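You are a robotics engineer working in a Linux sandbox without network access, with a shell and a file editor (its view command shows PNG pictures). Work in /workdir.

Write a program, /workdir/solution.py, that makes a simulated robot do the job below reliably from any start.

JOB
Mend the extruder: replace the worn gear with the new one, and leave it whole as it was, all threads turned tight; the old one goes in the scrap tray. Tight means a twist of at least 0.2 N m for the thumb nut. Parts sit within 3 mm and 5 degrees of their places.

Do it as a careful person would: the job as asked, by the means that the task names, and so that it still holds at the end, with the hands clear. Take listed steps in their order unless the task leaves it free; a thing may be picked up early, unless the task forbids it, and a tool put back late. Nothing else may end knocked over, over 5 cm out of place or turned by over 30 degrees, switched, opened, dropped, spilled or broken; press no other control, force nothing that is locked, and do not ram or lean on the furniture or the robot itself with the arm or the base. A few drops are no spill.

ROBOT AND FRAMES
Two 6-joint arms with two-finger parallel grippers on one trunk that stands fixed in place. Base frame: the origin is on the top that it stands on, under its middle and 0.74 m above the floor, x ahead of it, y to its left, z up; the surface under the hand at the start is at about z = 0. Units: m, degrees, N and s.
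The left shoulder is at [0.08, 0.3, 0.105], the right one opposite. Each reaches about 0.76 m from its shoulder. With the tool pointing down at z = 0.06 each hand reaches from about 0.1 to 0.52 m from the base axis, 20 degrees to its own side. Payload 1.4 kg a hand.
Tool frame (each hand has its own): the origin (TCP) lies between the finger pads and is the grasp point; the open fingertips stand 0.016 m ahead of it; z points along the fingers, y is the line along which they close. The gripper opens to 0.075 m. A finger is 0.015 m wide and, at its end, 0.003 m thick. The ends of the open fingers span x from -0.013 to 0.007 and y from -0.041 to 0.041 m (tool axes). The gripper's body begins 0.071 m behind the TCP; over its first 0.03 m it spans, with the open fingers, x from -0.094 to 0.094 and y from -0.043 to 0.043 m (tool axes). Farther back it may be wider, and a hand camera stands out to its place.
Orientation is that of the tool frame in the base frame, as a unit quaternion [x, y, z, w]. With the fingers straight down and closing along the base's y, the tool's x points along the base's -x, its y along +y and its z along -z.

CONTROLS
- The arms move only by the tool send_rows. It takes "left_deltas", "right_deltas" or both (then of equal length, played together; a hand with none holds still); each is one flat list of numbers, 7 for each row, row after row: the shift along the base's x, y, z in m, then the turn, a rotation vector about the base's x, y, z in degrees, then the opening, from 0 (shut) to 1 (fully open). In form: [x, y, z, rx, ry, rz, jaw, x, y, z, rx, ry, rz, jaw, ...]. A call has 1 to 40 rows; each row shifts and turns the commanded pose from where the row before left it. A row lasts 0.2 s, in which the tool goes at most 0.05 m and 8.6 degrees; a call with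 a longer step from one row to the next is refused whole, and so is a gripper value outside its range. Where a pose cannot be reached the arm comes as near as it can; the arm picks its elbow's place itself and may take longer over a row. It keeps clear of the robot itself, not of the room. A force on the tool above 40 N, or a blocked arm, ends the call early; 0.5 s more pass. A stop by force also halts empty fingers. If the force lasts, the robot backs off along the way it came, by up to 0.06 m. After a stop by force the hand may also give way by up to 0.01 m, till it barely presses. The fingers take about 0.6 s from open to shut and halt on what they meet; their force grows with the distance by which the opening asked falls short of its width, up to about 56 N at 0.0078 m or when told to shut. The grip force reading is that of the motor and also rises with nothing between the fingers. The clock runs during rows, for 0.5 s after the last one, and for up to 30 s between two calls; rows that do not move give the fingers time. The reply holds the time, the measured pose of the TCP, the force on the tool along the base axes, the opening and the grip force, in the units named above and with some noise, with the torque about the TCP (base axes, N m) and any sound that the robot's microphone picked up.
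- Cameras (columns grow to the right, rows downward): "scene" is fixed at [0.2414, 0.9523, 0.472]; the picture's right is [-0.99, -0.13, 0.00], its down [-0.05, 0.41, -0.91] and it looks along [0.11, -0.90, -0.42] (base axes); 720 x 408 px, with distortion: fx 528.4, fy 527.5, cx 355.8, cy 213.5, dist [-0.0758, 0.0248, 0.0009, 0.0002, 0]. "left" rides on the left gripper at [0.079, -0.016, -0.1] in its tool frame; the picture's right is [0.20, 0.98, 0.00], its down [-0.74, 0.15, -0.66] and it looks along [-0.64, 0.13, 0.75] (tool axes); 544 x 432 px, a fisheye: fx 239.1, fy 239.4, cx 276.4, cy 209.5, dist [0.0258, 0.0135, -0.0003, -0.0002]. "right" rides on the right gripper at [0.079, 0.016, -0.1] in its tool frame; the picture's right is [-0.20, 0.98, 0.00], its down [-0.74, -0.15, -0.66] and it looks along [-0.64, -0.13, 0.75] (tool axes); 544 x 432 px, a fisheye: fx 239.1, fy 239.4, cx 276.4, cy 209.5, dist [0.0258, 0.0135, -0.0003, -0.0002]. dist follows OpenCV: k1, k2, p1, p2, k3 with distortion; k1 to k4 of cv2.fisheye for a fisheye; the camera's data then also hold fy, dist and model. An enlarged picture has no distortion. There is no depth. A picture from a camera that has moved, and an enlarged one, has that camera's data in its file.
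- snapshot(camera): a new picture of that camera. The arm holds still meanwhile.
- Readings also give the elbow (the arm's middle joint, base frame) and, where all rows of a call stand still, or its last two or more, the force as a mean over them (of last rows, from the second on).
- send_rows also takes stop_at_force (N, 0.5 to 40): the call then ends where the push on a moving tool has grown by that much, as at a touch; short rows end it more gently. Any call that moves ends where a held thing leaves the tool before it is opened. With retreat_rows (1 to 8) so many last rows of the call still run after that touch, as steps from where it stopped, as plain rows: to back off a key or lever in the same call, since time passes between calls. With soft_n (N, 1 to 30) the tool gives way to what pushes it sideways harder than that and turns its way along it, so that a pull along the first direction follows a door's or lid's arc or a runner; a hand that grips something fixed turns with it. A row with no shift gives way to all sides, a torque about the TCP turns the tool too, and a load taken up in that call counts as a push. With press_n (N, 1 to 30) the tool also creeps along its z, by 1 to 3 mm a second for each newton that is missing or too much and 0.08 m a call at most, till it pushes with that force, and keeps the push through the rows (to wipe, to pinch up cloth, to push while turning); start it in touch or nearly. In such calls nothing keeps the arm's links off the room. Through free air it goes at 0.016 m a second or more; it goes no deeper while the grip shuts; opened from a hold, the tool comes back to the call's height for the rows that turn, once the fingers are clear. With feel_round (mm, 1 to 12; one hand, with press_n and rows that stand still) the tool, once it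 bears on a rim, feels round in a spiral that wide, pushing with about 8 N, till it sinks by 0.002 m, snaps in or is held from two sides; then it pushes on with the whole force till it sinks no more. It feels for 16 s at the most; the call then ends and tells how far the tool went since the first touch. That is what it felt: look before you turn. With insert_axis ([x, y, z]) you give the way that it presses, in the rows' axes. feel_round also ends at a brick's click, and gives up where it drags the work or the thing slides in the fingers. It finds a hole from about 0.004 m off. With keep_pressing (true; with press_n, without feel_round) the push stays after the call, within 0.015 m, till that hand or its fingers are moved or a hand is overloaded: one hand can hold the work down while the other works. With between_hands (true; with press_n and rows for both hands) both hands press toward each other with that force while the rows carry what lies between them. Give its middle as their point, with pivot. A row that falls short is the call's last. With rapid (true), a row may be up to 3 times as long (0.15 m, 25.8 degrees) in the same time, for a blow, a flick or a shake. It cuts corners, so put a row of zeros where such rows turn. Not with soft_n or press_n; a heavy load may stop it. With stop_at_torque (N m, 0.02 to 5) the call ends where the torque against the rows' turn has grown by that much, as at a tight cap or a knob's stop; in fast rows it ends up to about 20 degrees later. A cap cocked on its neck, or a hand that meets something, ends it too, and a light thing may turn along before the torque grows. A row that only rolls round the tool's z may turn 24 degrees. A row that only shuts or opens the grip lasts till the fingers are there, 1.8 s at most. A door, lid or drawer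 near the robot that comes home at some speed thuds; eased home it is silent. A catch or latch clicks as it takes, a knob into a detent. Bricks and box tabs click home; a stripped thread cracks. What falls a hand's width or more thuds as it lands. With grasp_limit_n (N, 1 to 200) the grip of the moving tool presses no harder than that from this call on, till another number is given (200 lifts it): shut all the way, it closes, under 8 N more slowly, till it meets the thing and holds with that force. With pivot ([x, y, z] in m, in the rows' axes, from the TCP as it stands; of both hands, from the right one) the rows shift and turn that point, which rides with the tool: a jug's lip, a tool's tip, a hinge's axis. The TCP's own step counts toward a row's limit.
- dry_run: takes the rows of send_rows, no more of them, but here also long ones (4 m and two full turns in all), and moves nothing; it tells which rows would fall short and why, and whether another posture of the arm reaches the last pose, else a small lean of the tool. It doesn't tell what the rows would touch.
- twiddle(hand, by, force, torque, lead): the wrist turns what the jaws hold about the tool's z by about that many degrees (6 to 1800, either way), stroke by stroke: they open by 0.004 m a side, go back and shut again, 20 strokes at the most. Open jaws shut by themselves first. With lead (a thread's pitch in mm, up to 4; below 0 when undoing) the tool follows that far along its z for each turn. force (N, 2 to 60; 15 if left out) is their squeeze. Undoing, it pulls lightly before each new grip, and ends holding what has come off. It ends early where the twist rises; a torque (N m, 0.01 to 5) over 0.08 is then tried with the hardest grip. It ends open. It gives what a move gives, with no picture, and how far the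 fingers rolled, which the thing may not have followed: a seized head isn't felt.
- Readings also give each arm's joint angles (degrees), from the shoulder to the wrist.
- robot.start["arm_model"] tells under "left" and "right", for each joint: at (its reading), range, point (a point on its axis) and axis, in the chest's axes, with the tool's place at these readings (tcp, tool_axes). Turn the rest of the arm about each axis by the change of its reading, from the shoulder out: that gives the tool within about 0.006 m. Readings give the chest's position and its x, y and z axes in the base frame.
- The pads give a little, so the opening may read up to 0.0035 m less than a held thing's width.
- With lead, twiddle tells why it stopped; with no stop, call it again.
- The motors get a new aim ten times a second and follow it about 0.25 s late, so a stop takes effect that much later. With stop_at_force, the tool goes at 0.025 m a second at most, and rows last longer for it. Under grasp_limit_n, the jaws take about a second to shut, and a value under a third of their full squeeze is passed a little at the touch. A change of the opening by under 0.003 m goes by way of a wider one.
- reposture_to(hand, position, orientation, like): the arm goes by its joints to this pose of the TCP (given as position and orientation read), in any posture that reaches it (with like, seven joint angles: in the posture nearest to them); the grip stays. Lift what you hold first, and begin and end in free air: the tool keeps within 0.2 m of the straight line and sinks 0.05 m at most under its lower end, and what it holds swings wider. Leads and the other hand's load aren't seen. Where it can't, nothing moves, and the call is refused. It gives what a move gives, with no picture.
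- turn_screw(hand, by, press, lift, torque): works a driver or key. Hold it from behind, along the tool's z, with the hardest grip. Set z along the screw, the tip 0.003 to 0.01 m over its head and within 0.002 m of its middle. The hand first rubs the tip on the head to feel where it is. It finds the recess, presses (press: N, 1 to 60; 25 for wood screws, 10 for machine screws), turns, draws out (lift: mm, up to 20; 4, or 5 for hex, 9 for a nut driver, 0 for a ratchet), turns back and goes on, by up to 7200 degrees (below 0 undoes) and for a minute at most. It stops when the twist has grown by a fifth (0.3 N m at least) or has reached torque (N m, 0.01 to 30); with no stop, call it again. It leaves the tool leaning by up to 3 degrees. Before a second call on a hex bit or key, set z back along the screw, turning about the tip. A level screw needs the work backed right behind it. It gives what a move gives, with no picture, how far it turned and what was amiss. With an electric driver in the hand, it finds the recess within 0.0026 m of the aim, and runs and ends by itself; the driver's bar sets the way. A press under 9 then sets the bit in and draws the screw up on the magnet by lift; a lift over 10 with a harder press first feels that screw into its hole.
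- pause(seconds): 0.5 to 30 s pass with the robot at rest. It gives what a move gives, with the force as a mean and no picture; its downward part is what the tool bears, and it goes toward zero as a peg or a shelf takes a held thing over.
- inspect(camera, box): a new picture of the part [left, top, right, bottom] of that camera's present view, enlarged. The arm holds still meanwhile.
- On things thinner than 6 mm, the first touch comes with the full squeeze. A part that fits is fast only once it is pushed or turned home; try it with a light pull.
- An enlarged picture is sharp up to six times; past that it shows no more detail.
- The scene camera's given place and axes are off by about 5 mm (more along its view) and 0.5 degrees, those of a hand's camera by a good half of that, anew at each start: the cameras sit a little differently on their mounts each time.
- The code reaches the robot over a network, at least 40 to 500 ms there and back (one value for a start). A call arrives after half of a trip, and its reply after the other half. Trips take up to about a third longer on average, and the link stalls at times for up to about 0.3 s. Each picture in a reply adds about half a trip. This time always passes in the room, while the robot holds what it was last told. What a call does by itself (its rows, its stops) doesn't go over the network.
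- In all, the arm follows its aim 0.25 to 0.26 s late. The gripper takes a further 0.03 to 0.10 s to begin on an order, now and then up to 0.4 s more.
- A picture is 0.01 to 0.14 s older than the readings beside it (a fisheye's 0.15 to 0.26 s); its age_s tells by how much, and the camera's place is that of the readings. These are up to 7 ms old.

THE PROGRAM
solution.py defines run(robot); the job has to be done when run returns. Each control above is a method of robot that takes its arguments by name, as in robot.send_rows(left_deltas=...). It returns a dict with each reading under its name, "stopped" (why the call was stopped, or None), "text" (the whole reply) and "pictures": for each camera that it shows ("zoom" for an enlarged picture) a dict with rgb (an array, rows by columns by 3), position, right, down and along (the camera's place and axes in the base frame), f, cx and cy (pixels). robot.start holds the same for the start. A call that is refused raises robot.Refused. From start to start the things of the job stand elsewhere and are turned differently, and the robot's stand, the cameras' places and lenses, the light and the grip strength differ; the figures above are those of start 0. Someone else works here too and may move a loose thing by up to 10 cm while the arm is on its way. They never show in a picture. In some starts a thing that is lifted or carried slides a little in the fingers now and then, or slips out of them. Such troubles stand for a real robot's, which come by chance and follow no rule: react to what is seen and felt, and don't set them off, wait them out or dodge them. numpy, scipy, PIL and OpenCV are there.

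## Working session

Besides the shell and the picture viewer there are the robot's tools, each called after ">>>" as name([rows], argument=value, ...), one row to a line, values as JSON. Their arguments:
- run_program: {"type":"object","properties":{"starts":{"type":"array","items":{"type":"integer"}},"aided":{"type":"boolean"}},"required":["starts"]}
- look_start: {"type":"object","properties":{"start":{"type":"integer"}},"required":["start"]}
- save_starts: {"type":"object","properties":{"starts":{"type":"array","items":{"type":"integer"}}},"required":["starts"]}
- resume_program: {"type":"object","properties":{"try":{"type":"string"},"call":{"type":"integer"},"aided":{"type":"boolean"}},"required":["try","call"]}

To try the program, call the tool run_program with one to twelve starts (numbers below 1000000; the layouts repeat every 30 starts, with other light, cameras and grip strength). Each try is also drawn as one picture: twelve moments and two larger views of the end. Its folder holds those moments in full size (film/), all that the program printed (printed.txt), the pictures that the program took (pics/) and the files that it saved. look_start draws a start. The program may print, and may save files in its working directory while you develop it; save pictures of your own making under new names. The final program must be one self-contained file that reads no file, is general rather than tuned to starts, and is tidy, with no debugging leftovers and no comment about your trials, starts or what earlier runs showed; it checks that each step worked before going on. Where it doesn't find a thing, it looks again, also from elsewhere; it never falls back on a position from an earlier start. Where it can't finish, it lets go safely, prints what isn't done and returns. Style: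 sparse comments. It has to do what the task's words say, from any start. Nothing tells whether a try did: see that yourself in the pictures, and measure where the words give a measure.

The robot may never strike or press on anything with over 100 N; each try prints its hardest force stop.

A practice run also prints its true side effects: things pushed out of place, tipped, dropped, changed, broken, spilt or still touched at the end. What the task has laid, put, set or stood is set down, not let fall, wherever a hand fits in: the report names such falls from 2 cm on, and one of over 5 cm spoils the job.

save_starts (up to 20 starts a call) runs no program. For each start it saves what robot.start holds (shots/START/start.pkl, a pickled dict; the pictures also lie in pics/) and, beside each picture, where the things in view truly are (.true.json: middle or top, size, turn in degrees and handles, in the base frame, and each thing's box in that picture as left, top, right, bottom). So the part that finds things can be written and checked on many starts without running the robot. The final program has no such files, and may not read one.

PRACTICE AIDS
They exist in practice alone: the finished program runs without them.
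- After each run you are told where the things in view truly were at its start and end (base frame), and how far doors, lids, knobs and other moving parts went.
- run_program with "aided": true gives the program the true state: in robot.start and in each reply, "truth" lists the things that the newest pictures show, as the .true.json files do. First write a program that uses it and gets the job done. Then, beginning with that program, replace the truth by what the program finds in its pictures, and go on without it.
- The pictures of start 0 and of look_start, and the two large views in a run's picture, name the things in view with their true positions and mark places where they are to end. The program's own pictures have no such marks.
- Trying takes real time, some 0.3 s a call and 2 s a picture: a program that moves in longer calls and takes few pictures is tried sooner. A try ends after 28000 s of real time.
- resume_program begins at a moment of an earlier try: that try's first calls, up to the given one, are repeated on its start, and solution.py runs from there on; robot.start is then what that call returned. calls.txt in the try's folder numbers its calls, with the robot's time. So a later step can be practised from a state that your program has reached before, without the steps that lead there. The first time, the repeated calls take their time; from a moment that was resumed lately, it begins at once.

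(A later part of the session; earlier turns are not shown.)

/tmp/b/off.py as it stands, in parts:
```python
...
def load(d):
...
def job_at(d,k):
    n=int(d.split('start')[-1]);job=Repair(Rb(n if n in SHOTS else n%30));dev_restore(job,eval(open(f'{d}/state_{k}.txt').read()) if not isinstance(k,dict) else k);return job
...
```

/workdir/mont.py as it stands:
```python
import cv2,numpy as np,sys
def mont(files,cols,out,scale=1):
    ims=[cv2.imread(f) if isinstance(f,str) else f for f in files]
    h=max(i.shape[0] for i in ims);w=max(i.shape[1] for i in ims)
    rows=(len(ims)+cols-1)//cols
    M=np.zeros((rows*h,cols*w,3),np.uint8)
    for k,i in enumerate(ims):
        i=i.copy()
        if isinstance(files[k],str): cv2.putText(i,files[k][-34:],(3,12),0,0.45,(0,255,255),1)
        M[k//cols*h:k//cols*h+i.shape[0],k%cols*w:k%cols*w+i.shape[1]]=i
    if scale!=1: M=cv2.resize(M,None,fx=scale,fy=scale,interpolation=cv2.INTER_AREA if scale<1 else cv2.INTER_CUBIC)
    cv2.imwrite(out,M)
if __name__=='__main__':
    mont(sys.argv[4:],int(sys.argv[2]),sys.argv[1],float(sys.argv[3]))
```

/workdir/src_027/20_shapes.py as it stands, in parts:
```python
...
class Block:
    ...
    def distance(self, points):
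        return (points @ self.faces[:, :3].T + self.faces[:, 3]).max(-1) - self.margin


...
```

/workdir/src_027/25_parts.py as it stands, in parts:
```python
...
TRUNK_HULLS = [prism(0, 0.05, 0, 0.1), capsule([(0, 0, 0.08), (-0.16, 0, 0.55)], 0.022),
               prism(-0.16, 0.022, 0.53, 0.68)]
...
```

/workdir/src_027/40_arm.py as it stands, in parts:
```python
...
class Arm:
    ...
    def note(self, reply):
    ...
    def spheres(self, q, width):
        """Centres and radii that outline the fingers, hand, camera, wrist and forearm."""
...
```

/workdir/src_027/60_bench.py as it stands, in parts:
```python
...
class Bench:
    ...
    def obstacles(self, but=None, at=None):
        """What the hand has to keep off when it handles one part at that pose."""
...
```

```bash
cd /workdir && cat src/40_arm.py; grep -n "no clear way" runs/027_start13/dev.txt | head -3
```

```text
# ---------------------------------------------------------------- one arm

MOVING_JOINTS = [0, 1, 3, 4, 5, 6]
FINGERTIP_SPHERES = 64
PALM_HULL = corners((-0.1, -0.06, -0.12), (0.012, 0.06, -0.058))


class Arm:
    """Kinematics, a running estimate of how the true hand differs from its readings, and moves."""

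    def __init__(self, robot, side):
        self.robot, self.side = robot, side
        start = robot.start
        model = start['arm_model'][side]
        chest = pose(np.array(start['chest axes']).T, start['chest position'])
        self.zero = np.radians(np.array(model['at'])[MOVING_JOINTS])
        self.limits = np.radians(np.array(model['range'])[MOVING_JOINTS])
        # With the elbow straighter, the joints' friction reads as a large force; more bent, the hand meets the arm.
        self.limits[2] = np.radians([36, 155])
        self.points = apply(chest, np.array(model['point'])[MOVING_JOINTS])
        self.axes = unit(np.array(model['axis'])[MOVING_JOINTS] @ chest[:3, :3].T)
        self.home = chest @ pose(Rotation.from_matrix(np.array(model['tool_axes']).T).as_matrix(), model['tcp'])
        self.foot = self.points[0] * [1, 1, 0]
        # Errors: of the arm as a whole (about the anchor), of each joint's zero, and of the tool.
        self.errors = np.zeros(18)
        self.doubt = np.diag(np.r_[spread(20, (1, 1, 3)), np.radians([1, 1, 1, 3, 2, 3]), spread(1.5, 0.4)] ** 2)
        self.anchor = self.home[:3, 3]
        self.note(start)
        self.aim, self.jaw = self.reading, self.width
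        self.camera = Camera(robot, side)
        self.mount = inv(self.reading) @ self.camera.lens.pose

    def chain(self, q):
        T, points, axes = np.eye(4), [], []
        for point, axis, angle in zip(self.points, self.axes, q - self.zero):
            points.append(T[:3, :3] @ point + T[:3, 3])
            axes.append(T[:3, :3] @ axis)
            R = rot(axis * angle)
            T = T @ pose(R, point - R @ point)
        return T @ self.home, np.array(points), np.array(axes)

    def inverse(self, T, q):
        for _ in range(25):
            here, points, axes = self.chain(q)
            miss = gap(T, here)
            if np.abs(miss).max() < 1e-5:
                return (q + np.pi) % (2 * np.pi) - np.pi
            J = np.r_[np.cross(axes, here[:3, 3] - points).T, axes.T]
            step = np.linalg.solve(J.T @ J + 1e-6 * np.eye(6), J.T @ miss)
            q = q + step * min(1, 0.6 / np.abs(step).max())
        return None

    def tool_at(self, q, errors=None):
        e = self.errors if errors is None else errors
        return twist(e[:6], self.anchor) @ self.chain(q + e[6:12])[0] @ twist(e[12:])

    def joints_for(self, T, slack=1.0):
        """Joint readings that bring the true tool to T, or None where they come within slack degrees of an end."""
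        e = self.errors
        seed = self.zero.copy()
        seed[0] += np.radians(heading(self.outward(T)) - heading(self.outward(self.home))) * self.axes[0, 2]
        q = self.inverse(inv(twist(e[:6], self.anchor)) @ T @ inv(twist(e[12:])), seed)
        return None if q is None or self.slack(q - e[6:12]) < slack else q - e[6:12]

    def outward(self, T):
        return unit((T[:3, 3] - self.foot) * [1, 1, 0])

    def slack(self, q):
        return float(np.degrees(min((q - self.limits[:, 0]).min(), (self.limits[:, 1] - q).min())))

    @property
    def tool(self):
        return self.tool_at(self.q)

    def learn(self, fit, T):
        """Update the errors from the hand camera's fit of a body that stands at T."""
        in_hand = inv(self.tool) @ fit.pose
        self.doubt[:6, :6] += np.diag(spread((0.25, 0.25, 0.12), 0.06) ** 2)
        noise = np.linalg.inv(0.3 * fit.information + np.diag(spread(30, 20) ** -2.0)) + np.diag(spread(0.1, 0.1) ** 2)
        e = self.errors

        def miss(errors):
            return gap(inv(T) @ self.tool_at(self.q, errors) @ in_hand, np.eye(4))

        for _ in range(3):
            r = miss(e)
            H = np.stack([(miss(e + d) - r) / 1e-5 for d in 1e-5 * np.eye(18)], 1)
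            gain = self.doubt @ H.T @ np.linalg.inv(H @ self.doubt @ H.T + noise)
            e = self.errors - gain @ (r + H @ (self.errors - e))
        dev('learn', fmt(miss(self.errors)), '->', fmt(miss(e)), 'sd', fmt(np.sqrt(np.diag(noise))))  #DEV
        self.errors, self.doubt = e, self.doubt - gain @ H @ self.doubt

    def note(self, reply):
        side = self.side
        self.reading = pose(Rotation.from_quat(reply[side + '_orientation']).as_matrix(), reply[side + '_position'])
        rounded = np.radians(np.array(reply[side + '_joint angles'])[MOVING_JOINTS])
        exact = self.inverse(self.reading, rounded)
        self.q = rounded if exact is None else (rounded + 2 * exact) / 3
        self.width = reply[side + '_grip_width']
        self.force = np.array(reply[side + '_contact_force'])
        self.moment = np.array(reply[side + '_moment'])
        self.stopped = reply['stopped']

    def follow(self, path, speed=0.03, turn=8.0, rest=1, **options):
        """Go through a path of joint readings and openings, by at most speed (m) and turn (degrees) a row."""
        rows, aim = [], self.aim
        for item in [*path, *[None] * rest]:
            goal = aim
            if isinstance(item, np.ndarray):
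                goal = self.chain(item)[0]
            elif item is not None:
                self.jaw = item
            way = gap(goal, aim)
            for left in range(int(max(norm(way[:3]) / speed, np.degrees(norm(way[3:])) / turn)) + 1, 0, -1):
                # Rows are rounded here, so that no rounding adds up unseen.
                step = gap(goal, aim) / left
                shift, degrees = step[:3].round(4), np.degrees(step[3:]).round(1)
                aim = twist(np.r_[shift, np.radians(degrees)], aim[:3, 3]) @ aim
                rows.append([*shift.tolist(), *degrees.tolist(), min(1.0, self.jaw / FULL_OPENING)])
        if turn > 8.5:
            options['rapid'] = True
        for i in range(0, len(rows), 40):
            deltas = [v for row in rows[i:i + 40] for v in row]
            self.note(self.robot.send_rows(**{self.side + '_deltas': deltas}, **options))
            if self.stopped:
                dev('stopped:', self.stopped)  #DEV
                self.aim = self.reading
                if any(name.startswith('stop_at') for name in options):
                    return False
                raise Failure(f'the arm was stopped ({self.stopped})')
        self.aim = aim
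        return True

    def path(self, poses):
        path = [self.joints_for(T, -1.0) for T in poses]
        if any(q is None for q in path):
            raise Failure('a pose is out of reach')
        return path

    def line(self, T, speed=0.01, **options):
        """Move the true tool straight to T."""
        here = self.tool
        step = gap(T, here)
        n = int(max(norm(step[:3]) / 0.02, norm(step[3:]) / 0.12)) + 1
        return self.follow(self.path(twist(step * (k + 1) / n, here[:3, 3]) @ here for k in range(n)), speed, **options)

    def steer(self, T, heights):
        """Come down over T by way of these heights, making up for the joints' friction at each."""
        for height in heights:
            self.aim = twist(0.7 * gap(self.reading, self.aim), self.aim[:3, 3]) @ self.aim
            self.line(above(T, height))
            dev('steer', fmt(gap(self.tool, above(T, height))), self.force)  #DEV

    def lower(self, T, start, end, step=0.0025):
        """Go down from start to end above T in short steps; tell whether something bore the tool on the way."""
        free, lag = self.force[2], self.tool[2, 3] - T[2, 3] - start
        for height in np.linspace(start, end, 2 + int((start - end) / step - 0.01))[1:]:
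            self.line(above(T, height))
            dev('lower', f'{height * 1000:.1f}', fmt(gap(self.tool, above(T, height))), self.force)  #DEV
            if (self.tool[2, 3] - T[2, 3] - height - lag) / 0.003 + (self.force[2] - free) / 16 > 1:
                return True
        return False

    def wiggle(self, radius):
        """Stir the tool round where it is told to be."""
        centre = self.aim
        goals = [shifted(centre, radius * step) for step in (*circle(8), circle(8)[0], np.zeros(3))]
        self.follow([self.inverse(goal, self.q) for goal in goals])

    def grip(self, width, **options):
        self.follow([width], **options)

    def spheres(self, q, width):
        """Centres and radii that outline the fingers, hand, camera, wrist and forearm."""
        tips = [(x, s * (width * 500 + y), z, 0.5)
                for z, back, thick in ((16, -8, 2.5), (11, -14, 3.3), (6, -20, 4), (0, -27, 5), (-13, -42, 8),
                                       (-30, -62, 14), (-50, -94, 22))
                for x in (back, (2 * back + 7) / 3, (back + 14) / 3, 7) for y in (0, thick) for s in (-1, 1)]
        palm = [(x, y, -75, 22) for x in (-80, -45, -5) for y in (-40, 0, 40)]
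        hand = np.array(tips + palm + [(-45, 0, z, 35) for z in (-110, -140, -170, -200)] + [(35, 0, -118, 22)]) * 1e-3
        hand = np.vstack([hand, [*apply(self.mount, (0, 0, -0.008)), 0.022]])
        joints = apply(twist(self.errors[:6], self.anchor), self.chain(q + self.errors[6:12])[1])
        limb = np.vstack([np.linspace(joints[2], joints[3], 5), joints[4]])
        return np.vstack([apply(self.tool_at(q), hand[:, :3]), limb]), np.r_[hand[:, 3], np.full(len(limb), 0.045)]

    def links(self):
        """Convex pieces that hold the arm as it stands, from its foot plate out."""
        tool, joints = self.tool, self.chain(self.q)[1]
        bend = joints[2] + 0.06 * unit(joints[2] - joints[1])
        flange = apply(tool, (-0.045, 0, -0.11))
        limbs = [self.foot, joints[1]], joints[1:3], [bend, *joints[2:4]], [*joints[3:], flange]
        hand = [PALM_HULL, corners((0, -0.035, -0.13), (0.105, 0.035, -0.09))]
        return [self.foot + corners((-0.036, -0.1, 0), (0.036, 0.1, 0.008)), *(capsule(ends, 0.047) for ends in limbs),
                *(apply(tool, hull) for hull in hand + finger_hulls(self.width))]

    def picture(self, points=None):
        """A picture from the hand, with the fingers masked."""
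        tool = self.tool
        picture = self.camera.picture(tool @ self.mount, points)
        for hull in [PALM_HULL, *finger_hulls(self.width)]:
            picture.hidden |= picture.silhouette(apply(tool, hull), 2 + 0.0007 * picture.scale(tool[:3, 3]))
        return picture

    def find_fingers(self):
        """Correct the camera's place on the hand by where it sees the fingertips."""
        tool = self.tool
        picture = self.picture(apply(tool, corners((0, -0.05, -0.02), (0.01, 0.05, 0.03))))
        picture.hidden[:] = 0
        fit = match(picture, fingers(self.width), [tool], spread(9, 0.05))
        dev_draw(fit, 'fingers')  #DEV
        if fit.quality < 0.7:
            return False
        self.mount = inv(fit.pose) @ picture.pose
        return True


816:[605] TROUBLE there is no clear way for the arm
844:[613] TROUBLE there is no clear way for the arm
870:[619] TROUBLE there is no clear way for the arm
```

```bash
cd /workdir && sed -n 760,875p runs/027_start13/dev.txt | cut -c1-200; tail -12 runs/027_start13/dev.txt | cut -c1-200; ls runs/027_start13 | grep -v "^f[0-9]" 
```

```text
[588] TROUBLE the second thumb nut is nowhere to be seen
[591] sighting second thumb nut [0.16, 0.12, 0.0] 0.23
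[592] examine second thumb nut 0.85 88 tone 0.97 tilt 0 [181.8, 111.3, 7.9] 0.84/84/0 0.85/88/0
[592] sighting second thumb nut [0.204, 0.113, 0.0] 0.21
[593] examine second thumb nut 0.54 66 tone 0.67 tilt 7 [205.0, 127.1, 13.0] 0.49/58/7 0.33/48/94
[593] sighting second thumb nut [0.036, 0.241, 0.0] 0.18
[594] examine second thumb nut 0.50 64 tone 0.94 tilt 149 [37.1, 230.1, 2.3] 0.19/33/2 0.50/64/149
[595] sighting second thumb nut [0.329, 0.124, 0.004] 0.35
[596] examine second thumb nut 0.29 51 tone 0.85 tilt 3 [320.8, 128.5, 11.7] 0.29/51/3 0.32/39/149
[596] sighting second thumb nut [0.193, 0.128, 0.0] 0.28
[597] examine second thumb nut 0.88 140 tone 0.97 tilt 0 [182.7, 113.4, 9.3] 0.30/52/6 0.88/69/0
[597] sighting second thumb nut [0.175, 0.128, 0.0] 0.23
[598] examine second thumb nut 0.85 147 tone 0.97 tilt 0 [182.6, 109.3, 7.8] 0.85/147/0 0.81/46/1
[598] way 4 0 -0.001 of 0.000
[598] way 4 0 -0.001 of 0.000
[598] way 4 0 -0.001 of 0.000
[598] way 4 0 -0.001 of 0.000
[598] way 4 0 -0.001 of 0.000
[598] way 4 0 -0.001 of 0.000
[598] way 4 0 -0.001 of 0.000
[598] way 4 0 -0.001 of 0.000
[598] way 4 0 -0.001 of 0.000
[598] way 4 0 -0.001 of 0.000
[598] way 4 0 -0.001 of 0.000
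[598] way 4 0 -0.001 of 0.000
[598] way 4 0 -0.001 of 0.000
[598] way 4 0 -0.001 of 0.000
[598] TROUBLE the second thumb nut is nowhere to be seen
[601] sighting second thumb nut [0.204, 0.113, 0.0] 0.22
[602] examine second thumb nut 0.47 56 tone 0.71 tilt 6 [207.7, 121.9, 12.3] 0.51/54/6 0.37/22/172
[602] sighting second thumb nut [0.149, 0.139, 0.0] 0.21
[603] examine second thumb nut 0.61 78 tone 0.93 tilt 3 [161.1, 131.5, 13.0] 0.55/70/1 0.42/70/159
[603] way 4 0 -0.001 of 0.000
[603] way 4 0 -0.001 of 0.000
[603] way 4 0 -0.001 of 0.000
[603] way 4 0 -0.001 of 0.000
[603] way 4 0 -0.001 of 0.000
[603] way 4 0 -0.001 of 0.000
[603] way 4 0 -0.001 of 0.000
[603] way 4 0 -0.001 of 0.000
[603] way 4 0 -0.001 of 0.000
[603] way 4 0 -0.001 of 0.000
[603] way 4 0 -0.001 of 0.000
[603] way 4 0 -0.001 of 0.000
[603] way 4 0 -0.001 of 0.000
[603] way 4 0 -0.001 of 0.000
[603] way 4 0 -0.001 of 0.000
[603] way 4 0 -0.001 of 0.000
[603] way 4 0 -0.001 of 0.000
[603] way 4 0 -0.001 of 0.000
[603] way 4 0 -0.001 of 0.000
[603] way 4 0 -0.001 of 0.000
[603]   truth second thumb nut est-true [-21.9  23.5   5. ] tilt 3.2 0
[603] STATE 2
[604] plan cover tilt 0>0 lean 0>0 w 0.044 [ 0.  0. 13.] 2.7 2.1
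[605] way 4 0 -0.001 of 0.000
[605] TROUBLE there is no clear way for the arm
[608] sighting cover [0.26, 0.05, 0.06] 0.11
[609] examine cover 0.93 68 tone 0.95 tilt 1 [259.6, 49.4, 66.0] 0.85/90/2 0.93/68/1 0.86/72/4
[610] sighting cover [0.28, 0.07, 0.053] 0.34
[611] examine cover 0.92 235 tone 0.94 tilt 0 [282.6, 74.6, 66.6] 0.90/231/0 0.92/235/0 0.90/231/0
[611] way 4 0 -0.001 of 0.000
[611] way 4 0 -0.001 of 0.000
[611] way 4 0 -0.001 of 0.000
[611] way 4 0 -0.001 of 0.000
[611] way 4 0 -0.001 of 0.000
[611] way 4 0 -0.001 of 0.000
[611] way 4 0 -0.001 of 0.000
[611] way 4 0 -0.001 of 0.000
[611] way 4 0 -0.001 of 0.000
[611] way 4 0 -0.001 of 0.000
[611] way 4 0 -0.001 of 0.000
[611] way 4 0 -0.001 of 0.000
[611] way 4 0 -0.001 of 0.000
[611] way 4 0 -0.001 of 0.000
[611] way 4 0 -0.001 of 0.000
[611] way 4 0 -0.001 of 0.000
[611] way 4 0 -0.001 of 0.000
[611] way 4 0 -0.001 of 0.000
[611] way 4 0 -0.001 of 0.000
[611] way 4 0 -0.001 of 0.000
[611]   truth cover est-true [-0.4  3.6  0.6] tilt 0.1 0
[612] plan cover tilt 0>0 lean 0>0 w 0.044 [ 0.  0. 13.] 2.7 2.1
[613] way 4 0 -0.001 of 0.000
[613] TROUBLE there is no clear way for the arm
[616] sighting cover [0.26, 0.05, 0.06] 0.12
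[617] examine cover 0.87 93 tone 0.95 tilt 1 [258.1, 69.4, 65.9] 0.88/84/1 0.87/93/1 0.81/71/179
[617] way 4 0 -0.001 of 0.000
[617] way 4 0 -0.001 of 0.000
[617] way 4 0 -0.001 of 0.000
[617] way 4 0 -0.001 of 0.000
[617] way 4 0 -0.001 of 0.000
[617] way 4 0 -0.001 of 0.000
[617] way 4 0 -0.001 of 0.000
[617] way 4 0 -0.001 of 0.000
[617] way 4 0 -0.001 of 0.000
[617] way 4 0 -0.001 of 0.000
[617] way 4 0 -0.001 of 0.000
[617] way 4 0 -0.001 of 0.000
[617] way 4 0 -0.001 of 0.000
[617] way 4 0 -0.001 of 0.000
[617] way 4 0 -0.001 of 0.000
[617] way 4 0 -0.001 of 0.000
[617] way 4 0 -0.001 of 0.000
[617] way 4 0 -0.001 of 0.000
[617] way 4 0 -0.001 of 0.000
[617] way 4 0 -0.001 of 0.000
[617]   truth cover est-true [-24.9  -1.6  -0.1] tilt 1.2 0
[618] plan cover tilt 1>0 lean 1>0 w 0.044 [ 0.  0. 13.] 1.89 2.1
[619] way 4 0 -0.001 of 0.000
[619] TROUBLE there is no clear way for the arm
[622] sighting cover [0.25, 0.06, 0.06] 0.12
[623] examine cover 0.91 101 tone 0.96 tilt 2 [261.3, 63.3, 65.7] 0.88/81/2 0.91/101/2 0.79/75/5
[623] way 4 0 -0.001 of 0.000
[623] way 4 0 -0.001 of 0.000
[623] way 4 0 -0.001 of 0.000
[683] way 4 0 -0.001 of -0.000
[683] way 4 0 -0.001 of -0.000
[683] way 4 0 -0.001 of -0.000
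[683]   truth cover est-true [-28.1   0.2  -0.2] tilt 1.9 0
[684] plan cover tilt 2>0 False
[684] plan cover tilt 2>0 False
[684] plan cover tilt 2>0 False
[684] plan cover tilt 2>2 False
[684] plan cover tilt 2>0 lean 2>0 w 0.044 [40.  0. 17.] 2.0 2.1
[685] way 4 0 -0.001 of 0.000
[685] TROUBLE there is no clear way for the arm
[686] way 4 0 -0.001 of 0.000
calls.txt
dev.txt
film
film.png
log.pkl
pics
printed.txt
solution.py
state_0.txt
state_1.txt
state_2.txt
```

```bash
cd /workdir && cat off.py; cat rs.py; grep -n "TROUBLE" runs/027_start12/dev.txt | cut -c1-160
```

```text
import os
os.environ['OMP_NUM_THREADS']=os.environ['OPENBLAS_NUM_THREADS']='1'
import glob,pickle,json,time,sys
for f in sorted(glob.glob('/workdir/src/*.py'))+['/workdir/dev_head.py']: exec(compile(open(f).read(),f,'exec'))
from mont import mont
np.set_printoptions(precision=2,suppress=True,linewidth=170)
def load(d):
    log=pickle.load(open(d+'/log.pkl','rb'));files=[f for f in sorted(glob.glob(d+'/pics/*.png'),key=lambda f:int(f.split('/')[-1].split('_')[0])) if '/000_' not in f]
    n=sum(1 for _,_,o in log[1:] if o.get('pictures'));files=files[-n:]
    out={};last=log[0][2];k=0
    for i,(name,kw,o) in enumerate(log):
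        if i==0: continue
        if 'left_position' in o: last=o
        if o.get('pictures'):
            p=dict(list(o['pictures'].values())[0]);p['file']=files[k];p['camera']=kw['camera'];p['last']=last;p['call']=i
            out[int(files[k].split('/')[-1].split('_')[0])]=p;k+=1
    return log,out
def pic(p):
    return Picture({**p,'rgb':cv2.imread(p['file'])[...,::-1].copy()})
def mask(picture,tool,width):
    margin = 2 + 0.0007 * picture.scale(tool[:3, 3])
    for hull in finger_hulls(width): picture.hidden |= picture.silhouette(apply(tool, hull), margin)
def overlay(fit,gamma=1,k=1):
    seen,good=fit.debug;i=0;ims=[]
    for p,P,n,found,sc,w in seen:
        im=(255*np.clip(p.rgb[...,::-1]/255,0,1)**gamma).astype(np.uint8).copy()
        im=cv2.resize(im,None,fx=k,fy=k,interpolation=cv2.INTER_CUBIC)
        for u in p.pixels(apply(fit.pose,P)):
            cv2.circle(im,tuple(int(x) for x in np.round(((u+.5)*k-.5)*16)),14,(0,255,0) if good[i] else (0,0,255),-1,cv2.LINE_AA,4);i+=1
        cv2.putText(im,f'{fit.quality:.2f} {fit.count}',(5,35),0,.6,(255,255,255),1);ims.append(im)
    return ims
def sheet(name,ims,cols=3,s=1):
    h=max(i.shape[0] for i in ims);w=max(i.shape[1] for i in ims);rows=-(-len(ims)//cols)
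    o=np.zeros((rows*h,cols*w,3),np.uint8)
    for k,i in enumerate(ims):
        if i.ndim==2: i=np.dstack([i]*3)
        o[k//cols*h:k//cols*h+i.shape[0],k%cols*w:k%cols*w+i.shape[1]]=i
    cv2.imwrite('/workdir/v/'+name,cv2.resize(o,None,fx=s,fy=s,interpolation=cv2.INTER_AREA),[1,90])
def bundle(items,model,par,free,widths=(6,4,3,3,3),w0=1.):
    """items: [picture, T, sigma]"""
    import builtins
    par=dict(par)
    for width in widths:
        H=np.eye(len(free))*w0;b=np.zeros(len(free));rs=[]
        for it in items:
            p,T,sig=it[:3];ex=it[3:]
            S=model(par,*ex)
            P,uv,n,tones=visible_outline(p,S,T,());q,sc=nearest_edges(p,uv,n,tones,width)
            res=lambda T,P:((p.pixels(apply(T,P))-q)*n).sum(1)
            r=res(T,P);eye=apply(inv(T),p.pose[:3,3])
            allp=lambda S:np.concatenate([s.outline(eye)[0] for s in S if s.tone])
            A0=allp(S);idx=np.linalg.norm(P[:,None]-A0[None],axis=2).argmin(1)
            B=[]
            for k in free:
                for d in(.003,-.003):
                    A1=allp(model({**par,k:par[k]+d},*ex))
                    if len(A1)==len(A0): break
                B.append((res(T,A1[idx])-r)/d if len(A1)==len(A0) else r*0)
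            B=np.stack(B,1);A=np.stack([(res(T@twist(e*1e-5),P)-r)/1e-5 for e in np.eye(6)],1)
            w=np.sqrt(sc/(1+(r/(width*.35))**2)**2)*(np.abs(B).max(1)<80)
            A=np.vstack([A*w[:,None],np.diag(1/sig)]);B=np.vstack([B*w[:,None],np.zeros((6,len(free)))]);wr=np.r_[w*r,np.zeros(6)]
            G=np.linalg.lstsq(A,np.c_[B,wr],rcond=None)[0];Bp=B-A@G[:,:-1]
            H+=Bp.T@Bp;b+=Bp.T@wr;rs.append(r[sc>.3]);it.append(G)
        d=-np.linalg.solve(H,b)
        for it in items:
            G=it.pop();it[1]=it[1]@twist(-G@np.r_[d,1])
        for k,x in zip(free,d): par[k]+=x
    print(np.median(np.abs(np.concatenate(rs))),{k:round(float(par[k]),2) for k in free})
    return par
def show(p,S,T,gamma=1,k=1):
    f=Fit(p,S,T,spread(.0001,.0001),3);return overlay(f,gamma,k)[0]
class Rb:
    def __init__(s,n):
        s.start=pickle.load(open(f'/workdir/shots/{n}/start.pkl','rb'));s.T={};s.zooms=0
        for f in glob.glob(f'/workdir/shots/{n%30}/pics/*.true.json')+glob.glob(f'/workdir/shots/{n}/pics/*.true.json'):
            d=json.load(open(f))
            for t in (d if isinstance(d,list) else d.get('things',[])):
                c=t.get('centre',t.get('middle'))
                if c: s.T[t['name']]=pose(about_z(t.get('yaw',t.get('turn'))),c[:2]+[0])
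    def snapshot(s,camera): return {'pictures':{camera:s.start['pictures'][camera]}}
    def inspect(s,camera,box):
        d=s.start['pictures'][camera];p=Picture(d);W,H=(720,411) if camera=='scene' else (544,544);s.zooms+=1
        r=p.rays([(x,y) for x in np.linspace(box[0],box[2],3) for y in np.linspace(box[1],box[3],3)])@p.pose[:3,:3];xy=np.clip(r[:,:2]/np.maximum(r[:,2:],.1),-3,3)
        lo,hi=xy.min(0),xy.max(0);f=min(W/(hi-lo)[0],H/(hi-lo)[1]);c=np.array([W,H])/2-f*(lo+hi)/2
        u,v=np.meshgrid(np.arange(W),np.arange(H));uv=p.pixels(apply(p.pose,np.dstack([(u-c[0])/f,(v-c[1])/f,np.ones(u.shape)])))
        rgb=cv2.remap(np.asarray(d['rgb']),uv.astype(np.float32),None,cv2.INTER_CUBIC)
        return {'pictures':{'zoom':dict(rgb=rgb,f=f,cx=c[0],cy=c[1],**{k:d[k] for k in('position','right','down','along')})}}
SHOTS=sorted(int(d.split('/')[-1]) for d in glob.glob('/workdir/shots/*'))
def job_at(d,k):
    n=int(d.split('start')[-1]);job=Repair(Rb(n if n in SHOTS else n%30));dev_restore(job,eval(open(f'{d}/state_{k}.txt').read()) if not isinstance(k,dict) else k);return job
def eye_of(job,p):
    """the stored picture p as the program saw it"""
    for a in job.arms: a.note(p['last'])
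    data={**p,'rgb':cv2.imread(p['file'])[...,::-1].copy()}
    r=job.arm.robot;r.snapshot=lambda camera:{'pictures':{camera:data}};r.inspect=lambda camera,box:{'pictures':{'zoom':data}}
    return job.overview if p['camera']=='scene' else job.arms[p['camera']=='right'].picture
def rays(self, pixels):
    K = np.array([[self.focal[0], 0, self.centre[0]], [0, self.focal[1], self.centre[1]], [0, 0, 1]])
    undistort = cv2.fisheye.undistortPoints if self.model == 'fisheye' else cv2.undistortPoints
    xy = undistort(np.array(pixels, float).reshape(-1, 1, 2), K, self.dist).reshape(-1, 2)
    return unit(np.c_[xy, np.ones(len(xy))] @ self.pose[:3, :3].T)

Picture.rays=rays
# python3 rs.py rundir k : ex11.py resumes step k with a recovery first
import sys
d,k=sys.argv[1],int(sys.argv[2])
open('ex11.py','w').write('_S = '+open(f'{d}/state_{k}.txt').read()+f'''
def run(robot):
    job = Repair(robot); dev_restore(job, _S); arm = job.arm
    arm.note(robot.start); arm.aim = arm.reading; arm.jaw = arm.width
    steps = job.steps()[{k}:{k + int(sys.argv[3])}]
    if {len(sys.argv) < 5}: job.recover(steps[0][2])
    for s in steps:
        job.attempt(*s[1:]); print('done', s[0])
''')
81:[122] TROUBLE the arm was stopped (test drop of the second thumb nut)
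100:[140] TROUBLE the arm was stopped (test drop of the second thumb nut)
198:[251] TROUBLE the arm was stopped (test drop of the cover)
298:[346] TROUBLE the arm was stopped (test drop of the cover)
348:[393] TROUBLE the arm was stopped (test drop of the first thumb nut)
379:[422] TROUBLE the arm was stopped (test drop of the first thumb nut)
519:[567] TROUBLE no grasp suits the first thumb nut
809:[884] TROUBLE no grasp suits the second thumb nut
```

```bash
cd /workdir && grep -n "way 4 0" runs/027_start13/dev.txt | head -3; n=$(grep -n "way 4 0 -0.001" runs/027_start13/dev.txt | head -1 | cut -d: -f1); sed -n "$((n-30)),$((n+3))p" runs/027_start13/dev.txt | cut -c1-180
cat > t31.py <<'E'
from off import *
d='runs/027_start13'
job=job_at(d,2);log,P=load(d)
last=[o for n,k,o in log[:604] if 'left_position' in o][-1]
for a in job.arms:a.note(last)
arm=job.arm
print(arm.side,arm.tool,np.degrees(arm.q),arm.width)
bl=job.obstacles()
c,r=arm.spheres(arm.q,arm.width)
for i,b in enumerate(bl):
    dd=b.distance(c)-r
    print(i,round(dd.min(),4),dd.argmin(),len(c),b.margin)
print(len(TRUNK_HULLS))
E
python3 t31.py
```

```text
96:[135] way 4 0 -0.001 of -0.000
97:[135] way 4 0 -0.001 of -0.000
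98:[135] way 4 0 -0.001 of -0.000
[92] 2.6 0.0255 [ 1.7 -2.2  1.8] [ 0.05  0.01 -0.03] [-0.46 -0.46 -0.20 -0.20 0.37 -0.42]
[95] 3.3 0.0255 [ 2.6 -1.5  2.2] [ 0.04  0.22 -0.08] [-0.79 -1.07 -0.63 -0.50 0.21 -0.25]
[98] 4.0 0.0255 [ 2.8 -1.5  0.6] [ 0.04 -0.02 -0.02] [-0.42 0.03 -0.73 0.01 0.27 -0.52]
[101] 4.6 0.0255 [ 1.1 -2.4 -0.2] [-0.06 -0.33 -0.04] [-0.51 0.13 -0.71 0.13 0.51 -0.60]
[102] pull [ -5.8   1.5 -14.8] 0.0009534867816567288
[106] 5.3 0.0258 [ 2.2 -1.   2.3] [ 0.09  0.13 -0.08] [-1.03 -0.60 -0.81 -0.04 0.33 -0.66]
[107] pull [ -5.    1.9 -13.5] 0.0008725087356349082
[111] 6.0 0.0259 [ 0.8 -1.2  0.7] [-0.12 -0.14 -0.03] [-0.60 -0.68 -0.20 -0.06 0.45 -0.51]
[112] pull [ -3.9   0.1 -13.3] 0.0008662557115991787
[116] 6.6 0.0259 [ 5.9 -2.4  2.3] [ 0.05  0.05 -0.05] [-0.77 -0.76 -0.40 -0.12 0.45 -0.46]
[117] pull [-0.9  0.7 -1.4] 0.003896627183447049
[119] held second thumb nut 0.75 77 [-0.63 0.85 -0.39 0.48 0.86 -0.00]
[120] way 2 22 0.009 of 0.007
[123] DROP second thumb nut [0.238 0.024 0.114]
[123] stopped: test drop of the second thumb nut
[123] TROUBLE the arm was stopped (test drop of the second thumb nut)
[126] sighting second thumb nut [0.186, 0.098, 0.0] 0.42
[127] examine second thumb nut 0.88 117 tone 1.00 tilt 0 [181.3, 108.9, 8.1] 0.85/100/0 0.88/117/0
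[127] sighting second thumb nut [0.252, 0.025, 0.0] 0.31
[128] examine second thumb nut 0.65 28 tone 0.72 tilt 108 [264.9, 33.5, -8.8] 0.24/35/1 0.65/28/108
[128] sighting second thumb nut [0.226, 0.054, 0.0] 0.28
[129] examine second thumb nut 0.64 67 tone 0.80 tilt 92 [236.3, 65.4, 14.5] 0.26/32/2 0.57/63/92
[129] way 0 9 0.005 of 0.004
[131] examine second thumb nut 0.50 64 tone 0.98 tilt 72 [232.9, 71.0, 31.5] 0.24/33/1 0.50/64/72 0.45/58/99
[132] sighting second thumb nut [0.329, 0.124, 0.004] 0.38
[133] examine second thumb nut 0.40 48 tone 0.77 tilt 33 [325.3, 128.3, 6.7] 0.30/51/4 0.31/40/32
[133] sighting second thumb nut [0.193, 0.128, 0.0] 0.29
[134] examine second thumb nut 0.84 138 tone 0.97 tilt 0 [182.7, 114.8, 9.8] 0.29/50/7 0.91/53/1
[134] sighting second thumb nut [0.175, 0.128, 0.0] 0.22
[135] examine second thumb nut 0.89 116 tone 0.97 tilt 0 [182.6, 110.4, 8.2] 0.88/117/0 0.89/105/0
[135] way 4 0 -0.001 of -0.000
[135] way 4 0 -0.001 of -0.000
[135] way 4 0 -0.001 of -0.000
[135] way 4 0 -0.001 of -0.000
left [[ 0.    1.    0.09 -0.08]
 [ 0.92  0.03 -0.4   0.25]
 [-0.4   0.08 -0.91  0.02]
 [ 0.    0.    0.    1.  ]] [172.75 -19.   143.47  53.29 114.22  85.25] 0.075
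0 0.1292 99 133 0.012
1 0.1479 99 133 0.012
2 0.2151 131 133 0.012
3 0.0422 95 133 0.012
4 0.011 120 133 0.012
5 0.3736 98 133 0.012
6 0.4326 99 133 0.012
7 0.4329 99 133 0.012
8 0.4797 127 133 0.012
9 0.4901 127 133 0.012
10 0.3599 97 133 0.012
11 0.3821 98 133 0.012
12 0.4546 98 133 0.012
13 0.4546 98 133 0.012
14 0.3742 113 133 0.012
15 0.3329 129 133 0.012
16 0.2646 129 133 0.0
17 0.2774 128 133 0.0
18 0.2474 128 133 0.0
19 0.2439 128 133 0.0
20 0.2439 128 133 0.0
21 0.2425 127 133 0.0
22 0.2275 127 133 0.0
23 0.2435 127 133 0.0
24 0.2506 128 133 0.0
25 0.2515 127 133 0.0
26 0.204 99 133 0.0
27 0.1857 99 133 0.0
28 0.2385 127 133 0.0
29 0.2424 128 133 0.0
30 0.2391 129 133 0.0
31 0.2552 128 133 0.002
32 0.4743 3 133 0.01
3
```

```bash
cd /workdir && sed -n 379,530p runs/027_start12/dev.txt | grep -v "lower\|steer\|truth\| way " | cut -c1-170
```

```text
[422] TROUBLE the arm was stopped (test drop of the first thumb nut)
[425] sighting first thumb nut [0.102, 0.098, 0.0] 0.85
[426] examine first thumb nut 0.85 165 tone 0.96 tilt 179 [101.5, 99.3, 9.5] 0.73/121/1 0.85/165/179
[428] examine first thumb nut 0.83 151 tone 0.91 tilt 179 [100.2, 99.9, 9.3] 0.68/107/1 0.83/151/179 0.83/151/179
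[428] strokes 0 18
[428] plan first thumb nut tilt 179>0 False
[428] plan first thumb nut tilt 179>0 False
[429] plan first thumb nut tilt 179>102 False
[429] plan first thumb nut tilt 179>118 lean 30>52 w 0.027 [  3.   6. -13.] 2.21 1.32
[432] examine first thumb nut 0.83 131 tone 0.84 tilt 179 [102.8, 99.0, 9.2]
[432] measure [2.52 -0.89 -0.15 -0.36 -0.32 0.00]
[435] gripped 0.0253 [0.74 -0.49 -0.32 -0.15 0.26 -0.19] [ 1.3 -1.2  0.6]
[437] held first thumb nut 0.75 100 [-0.42 0.95 -0.31 -0.62 -0.22 -0.00]
[439] held first thumb nut 0.83 110 [0.24 0.00 -0.11 -0.07 0.34 0.00]
[448] sighting first thumb nut [0.109, 0.076, 0.0] 0.73
[449] examine first thumb nut 0.90 151 tone 0.97 tilt 180 [109.1, 78.8, 10.3] 0.74/113/0 0.90/151/180
[451] examine first thumb nut 0.84 153 tone 0.91 tilt 179 [107.8, 77.4, 8.9] 0.70/110/1 0.83/151/179 0.84/153/179
[451] plan first thumb nut tilt 179>0 False
[451] plan first thumb nut tilt 179>0 False
[452] plan first thumb nut tilt 179>102 False
[452] plan first thumb nut tilt 179>118 lean 29>34 w 0.027 [  6.  -2. -13.] 1.72 1.86
[455] examine first thumb nut 0.78 124 tone 0.96 tilt 179 [108.2, 77.8, 9.7]
[455] measure [0.39 0.47 0.77 0.06 -0.05 -0.00]
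[458] gripped 0.0253 [-0.37 0.50 -0.31 -0.25 -0.22 0.17] [-1.4  0.5 -0.2]
[460] held first thumb nut 0.77 103 [0.13 0.08 -0.07 0.01 -0.15 -0.00]
[462] held first thumb nut 0.79 106 [-0.09 -0.01 0.06 0.04 -0.10 -0.00]
[471] sighting first thumb nut [0.153, 0.098, 0.0] 0.74
[472] examine first thumb nut 0.90 152 tone 0.98 tilt 180 [150.4, 97.5, 10.0] 0.76/116/1 0.90/152/180
[474] examine first thumb nut 0.79 147 tone 0.92 tilt 179 [150.2, 96.0, 8.7] 0.66/104/1 0.79/147/179 0.79/146/179
[474] plan first thumb nut tilt 179>0 False
[474] plan first thumb nut tilt 179>0 False
[475] plan first thumb nut tilt 179>102 False
[475] plan first thumb nut tilt 179>118 lean 29>34 w 0.027 [  6.  -2. -13.] 1.73 1.83
[478] examine first thumb nut 0.76 121 tone 0.94 tilt 179 [147.9, 96.9, 10.2]
[478] measure [-2.26 0.93 1.54 0.33 0.47 -0.00]
[481] gripped 0.025 [-0.24 -0.23 -0.13 -0.17 -0.53 0.18] [ 0.7  0.1 -0.1]
[483] held first thumb nut 0.75 100 [-2.93 -0.16 0.61 1.63 -0.33 0.00]
[485] held first thumb nut 0.77 103 [0.16 -0.01 -0.09 0.02 -0.02 -0.00]
[495] sighting first thumb nut [0.193, 0.117, 0.0] 0.75
[496] examine first thumb nut 0.90 151 tone 0.98 tilt 180 [190.3, 118.3, 9.7] 0.83/126/2 0.90/151/180
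[498] examine first thumb nut 0.88 161 tone 0.91 tilt 179 [190.1, 116.6, 8.6] 0.73/114/1 0.88/161/179 0.88/161/179
[498] plan first thumb nut tilt 179>0 False
[498] plan first thumb nut tilt 179>0 False
[499] plan first thumb nut tilt 179>101 False
[499] plan first thumb nut tilt 179>117 lean 30>45 w 0.027 [  5.   5. -13.] 2.24 1.32
[502] examine first thumb nut 0.84 131 tone 0.85 tilt 180 [192.2, 117.2, 8.9]
[502] measure [2.04 0.62 0.26 -0.02 -0.49 -0.00]
[505] gripped 0.0259 [-0.35 -0.23 0.85 -0.22 -0.10 -0.05] [-0.9 -0.3  0.6]
[507] held first thumb nut 0.78 109 [0.29 -0.22 -0.30 0.22 -0.10 0.00]
[509] held first thumb nut 0.78 108 [-0.03 -0.02 0.02 -0.00 -0.01 0.00]
[518] sighting first thumb nut [0.105, 0.084, 0.0] 0.76
[519] examine first thumb nut 0.88 147 tone 0.96 tilt 180 [104.6, 84.0, 10.2] 0.78/118/0 0.88/147/180
[521] examine first thumb nut 0.86 158 tone 0.91 tilt 179 [104.2, 82.8, 9.4] 0.68/107/1 0.86/157/179 0.86/158/179
[521] plan first thumb nut tilt 179>0 False
[521] plan first thumb nut tilt 179>0 False
[522] plan first thumb nut tilt 179>102 False
[522] plan first thumb nut tilt 179>118 lean 30>52 w 0.027 [  3.   6. -13.] 2.22 1.33
[525] examine first thumb nut 0.86 135 tone 0.84 tilt 179 [106.6, 81.8, 9.3]
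[525] measure [2.34 -0.95 -0.07 -0.34 -0.20 0.00]
[528] gripped 0.0253 [0.07 0.50 0.89 -0.28 -0.10 -0.13] [0.2 0.2 0.3]
[530] held first thumb nut 0.79 108 [-0.25 -0.15 -0.05 -0.39 -0.39 -0.00]
[532] held first thumb nut 0.82 113 [-0.04 -0.02 0.04 -0.00 0.21 0.00]
[541] sighting first thumb nut [0.113, 0.08, 0.0] 0.76
[542] examine first thumb nut 0.86 145 tone 0.97 tilt 180 [111.1, 81.2, 9.9] 0.76/116/0 0.86/145/180
[544] examine first thumb nut 0.86 158 tone 0.91 tilt 179 [109.6, 79.6, 8.9] 0.71/111/1 0.86/158/179 0.86/158/179
[544] plan first thumb nut tilt 179>0 False
[544] plan first thumb nut tilt 179>0 False
[545] plan first thumb nut tilt 179>102 False
[545] plan first thumb nut tilt 179>118 lean 30>33 w 0.027 [  6.  -2. -13.] 1.73 1.85
[548] examine first thumb nut 0.79 125 tone 0.93 tilt 179 [108.0, 81.2, 11.0]
[548] measure [-1.64 1.66 2.04 0.65 0.23 -0.01]
[551] gripped 0.025 [-0.21 0.14 0.45 0.00 -0.23 0.26] [-0.2  0.5 -1.1]
[553] held first thumb nut 0.78 105 [-3.55 0.12 0.87 0.02 -0.56 -0.00]
[555] held first thumb nut 0.78 105 [0.25 -0.00 -0.15 0.01 -0.02 -0.00]
[564] sighting first thumb nut [0.149, 0.098, 0.0] 0.69
[565] examine first thumb nut 0.86 145 tone 0.97 tilt 180 [149.2, 99.3, 10.1] 0.72/109/0 0.86/145/180
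[567] examine first thumb nut 0.88 161 tone 0.92 tilt 179 [149.6, 97.8, 8.7] 0.70/112/1 0.86/159/179 0.88/161/179
[567] TROUBLE no grasp suits the first thumb nut
[570] sighting first thumb nut [0.149, 0.098, 0.0] 0.64
[571] examine first thumb nut 0.83 156 tone 0.94 tilt 179 [149.2, 97.5, 8.5] 0.69/109/1 0.83/155/179
[573] examine first thumb nut 0.84 155 tone 0.92 tilt 179 [149.5, 98.0, 8.7] 0.66/105/1 0.84/155/179 0.84/154/179
[573] strokes 0 18
[573] plan first thumb nut tilt 179>0 False
[573] plan first thumb nut tilt 179>0 False
[574] plan first thumb nut tilt 179>102 False
[574] plan first thumb nut tilt 179>118 lean 29>34 w 0.027 [  6.  -2. -13.] 1.7 1.84
```

```bash
cd /workdir && grep -v "way 4 0\|sighting\|examine" runs/027_start13/dev.txt | sed -n 70,140p | cut -c1-170; grep send_rows runs/027_start13/calls.txt | tail -40 | cut -c1-140 | head -20
```

```text
[123] TROUBLE the arm was stopped (test drop of the second thumb nut)
[129] way 0 9 0.005 of 0.004
[135] TROUBLE the second thumb nut is nowhere to be seen
[145] way 2 14 0.006 of -0.000
[154] way 0 14 0.020 of 0.020
[163] way 2 33 0.023 of 0.020
[172] way 2 20 0.024 of 0.020
[181] way 0 9 0.015 of 0.014
[190] way 0 15 0.024 of 0.015
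[199] way 0 15 0.050 of 0.020
[208] way 0 15 0.095 of 0.020
[217] way 0 15 0.107 of 0.020
[223] way 0 57 0.002 of 0.001
[233] way 2 19 0.006 of 0.001
[236] way 2 14 0.002 of 0.001
[238]   truth second thumb nut est-true [ 37.8 -89.6  29.2] tilt 60.0 0
[239] plan second thumb nut tilt 60>0 lean 22>38 w 0.027 [ 8. -2. 12.] 0.86 1.13
[240] way 2 22 0.003 of 0.002
[242] measure [-3.09 3.78 -1.20 -1.81 0.75 1.43]
[242]   truth second thumb nut est-true [ 34.7 -85.9  28. ] tilt 61.8 0
[243] steer [-88.26 -140.70 74.38 15.09 0.74 58.37] [-0.2 -1.9  1.7]
[245] gripped 0.0 [-88.11 -140.86 95.46 14.98 0.71 58.35] [-0.9  3.1 -1.3]
[245] TROUBLE the fingers missed the second thumb nut
[254] way 0 10 0.004 of 0.001
[263] way 0 15 0.005 of 0.002
[267] way 2 14 0.003 of 0.002
[269]   truth second thumb nut est-true [ 34.9 -86.4  28.2] tilt 62.0 0
[270] plan second thumb nut tilt 62>0 lean 24>38 w 0.027 [ 8. -2. 12.] 0.63 1.12
[271] way 0 21 0.003 of 0.001
[273] measure [0.22 0.01 -0.30 -0.04 0.08 -0.06]
[273]   truth second thumb nut est-true [ 35.1 -86.4  27.9] tilt 62.1 0
[274] steer [-88.53 -140.72 74.97 15.30 0.68 58.48] [ 0.4 -0.9  0. ]
[276] gripped 0.0007 [-88.66 -140.72 94.97 15.30 0.66 58.38] [-0.2 -1.4  0.7]
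[276] TROUBLE the fingers missed the second thumb nut
[285] way 0 10 0.004 of 0.002
[294] way 0 15 0.005 of 0.001
[303] way 0 14 0.005 of 0.001
[307] way 2 15 0.002 of 0.001
[313] way 0 19 0.006 of 0.001
[317] way 2 16 0.002 of 0.001
[323] way 0 16 0.005 of 0.001
[332] way 0 17 0.006 of 0.001
[341] way 0 29 0.005 of 0.001
[345] way 2 15 0.002 of 0.001
[351] way 0 43 0.003 of 0.001
[361] way 2 70 0.004 of 0.000
[372] way 2 20 0.002 of 0.000
[381] way 2 26 0.002 of 0.000
[390] way 2 42 0.002 of 0.000
[400] way 0 45 0.034 of 0.020
[410] way 2 68 0.004 of 0.000
[421] TROUBLE the second thumb nut is nowhere to be seen
[432] way 2 18 0.001 of 0.000
[441] way 2 17 0.004 of 0.000
[450] way 2 21 0.001 of 0.000
[459] way 2 15 0.004 of 0.000
[468] way 2 12 0.002 of 0.000
[477] way 2 22 0.004 of 0.000
[486] way 2 36 0.004 of 0.000
[496] way 2 51 0.001 of 0.000
[506] way 2 67 0.003 of 0.000
[516] way 2 34 0.002 of 0.000
[526] way 4 50 -0.000 of 0.000
[536] way 4 78 -0.000 of 0.000
[547] way 4 81 0.000 of 0.000
[558] TROUBLE the second thumb nut is nowhere to be seen
[568] TROUBLE the second thumb nut is nowhere to be seen
[578] TROUBLE the second thumb nut is nowhere to be seen
[588] TROUBLE the second thumb nut is nowhere to be seen
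[598] TROUBLE the second thumb nut is nowhere to be seen
[603]   truth second thumb nut est-true [-21.9  23.5   5. ] tilt 3.2 0
580 2012.3 s send_rows
589 2073.8 s send_rows
590 2074.9 s send_rows
599 2125.3 s send_rows
600 2126.4 s send_rows
605 2167.3 s send_rows
606 2169.5 s send_rows
607 2170.8 s send_rows
613 2210.1 s send_rows
614 2212.3 s send_rows
615 2213.6 s send_rows
619 2243.7 s send_rows
620 2246.5 s send_rows
621 2247.7 s send_rows
625 2278.0 s send_rows
626 2280.2 s send_rows
627 2281.4 s send_rows
633 2316.0 s send_rows
634 2318.0 s send_rows
635 2319.4 s send_rows
```

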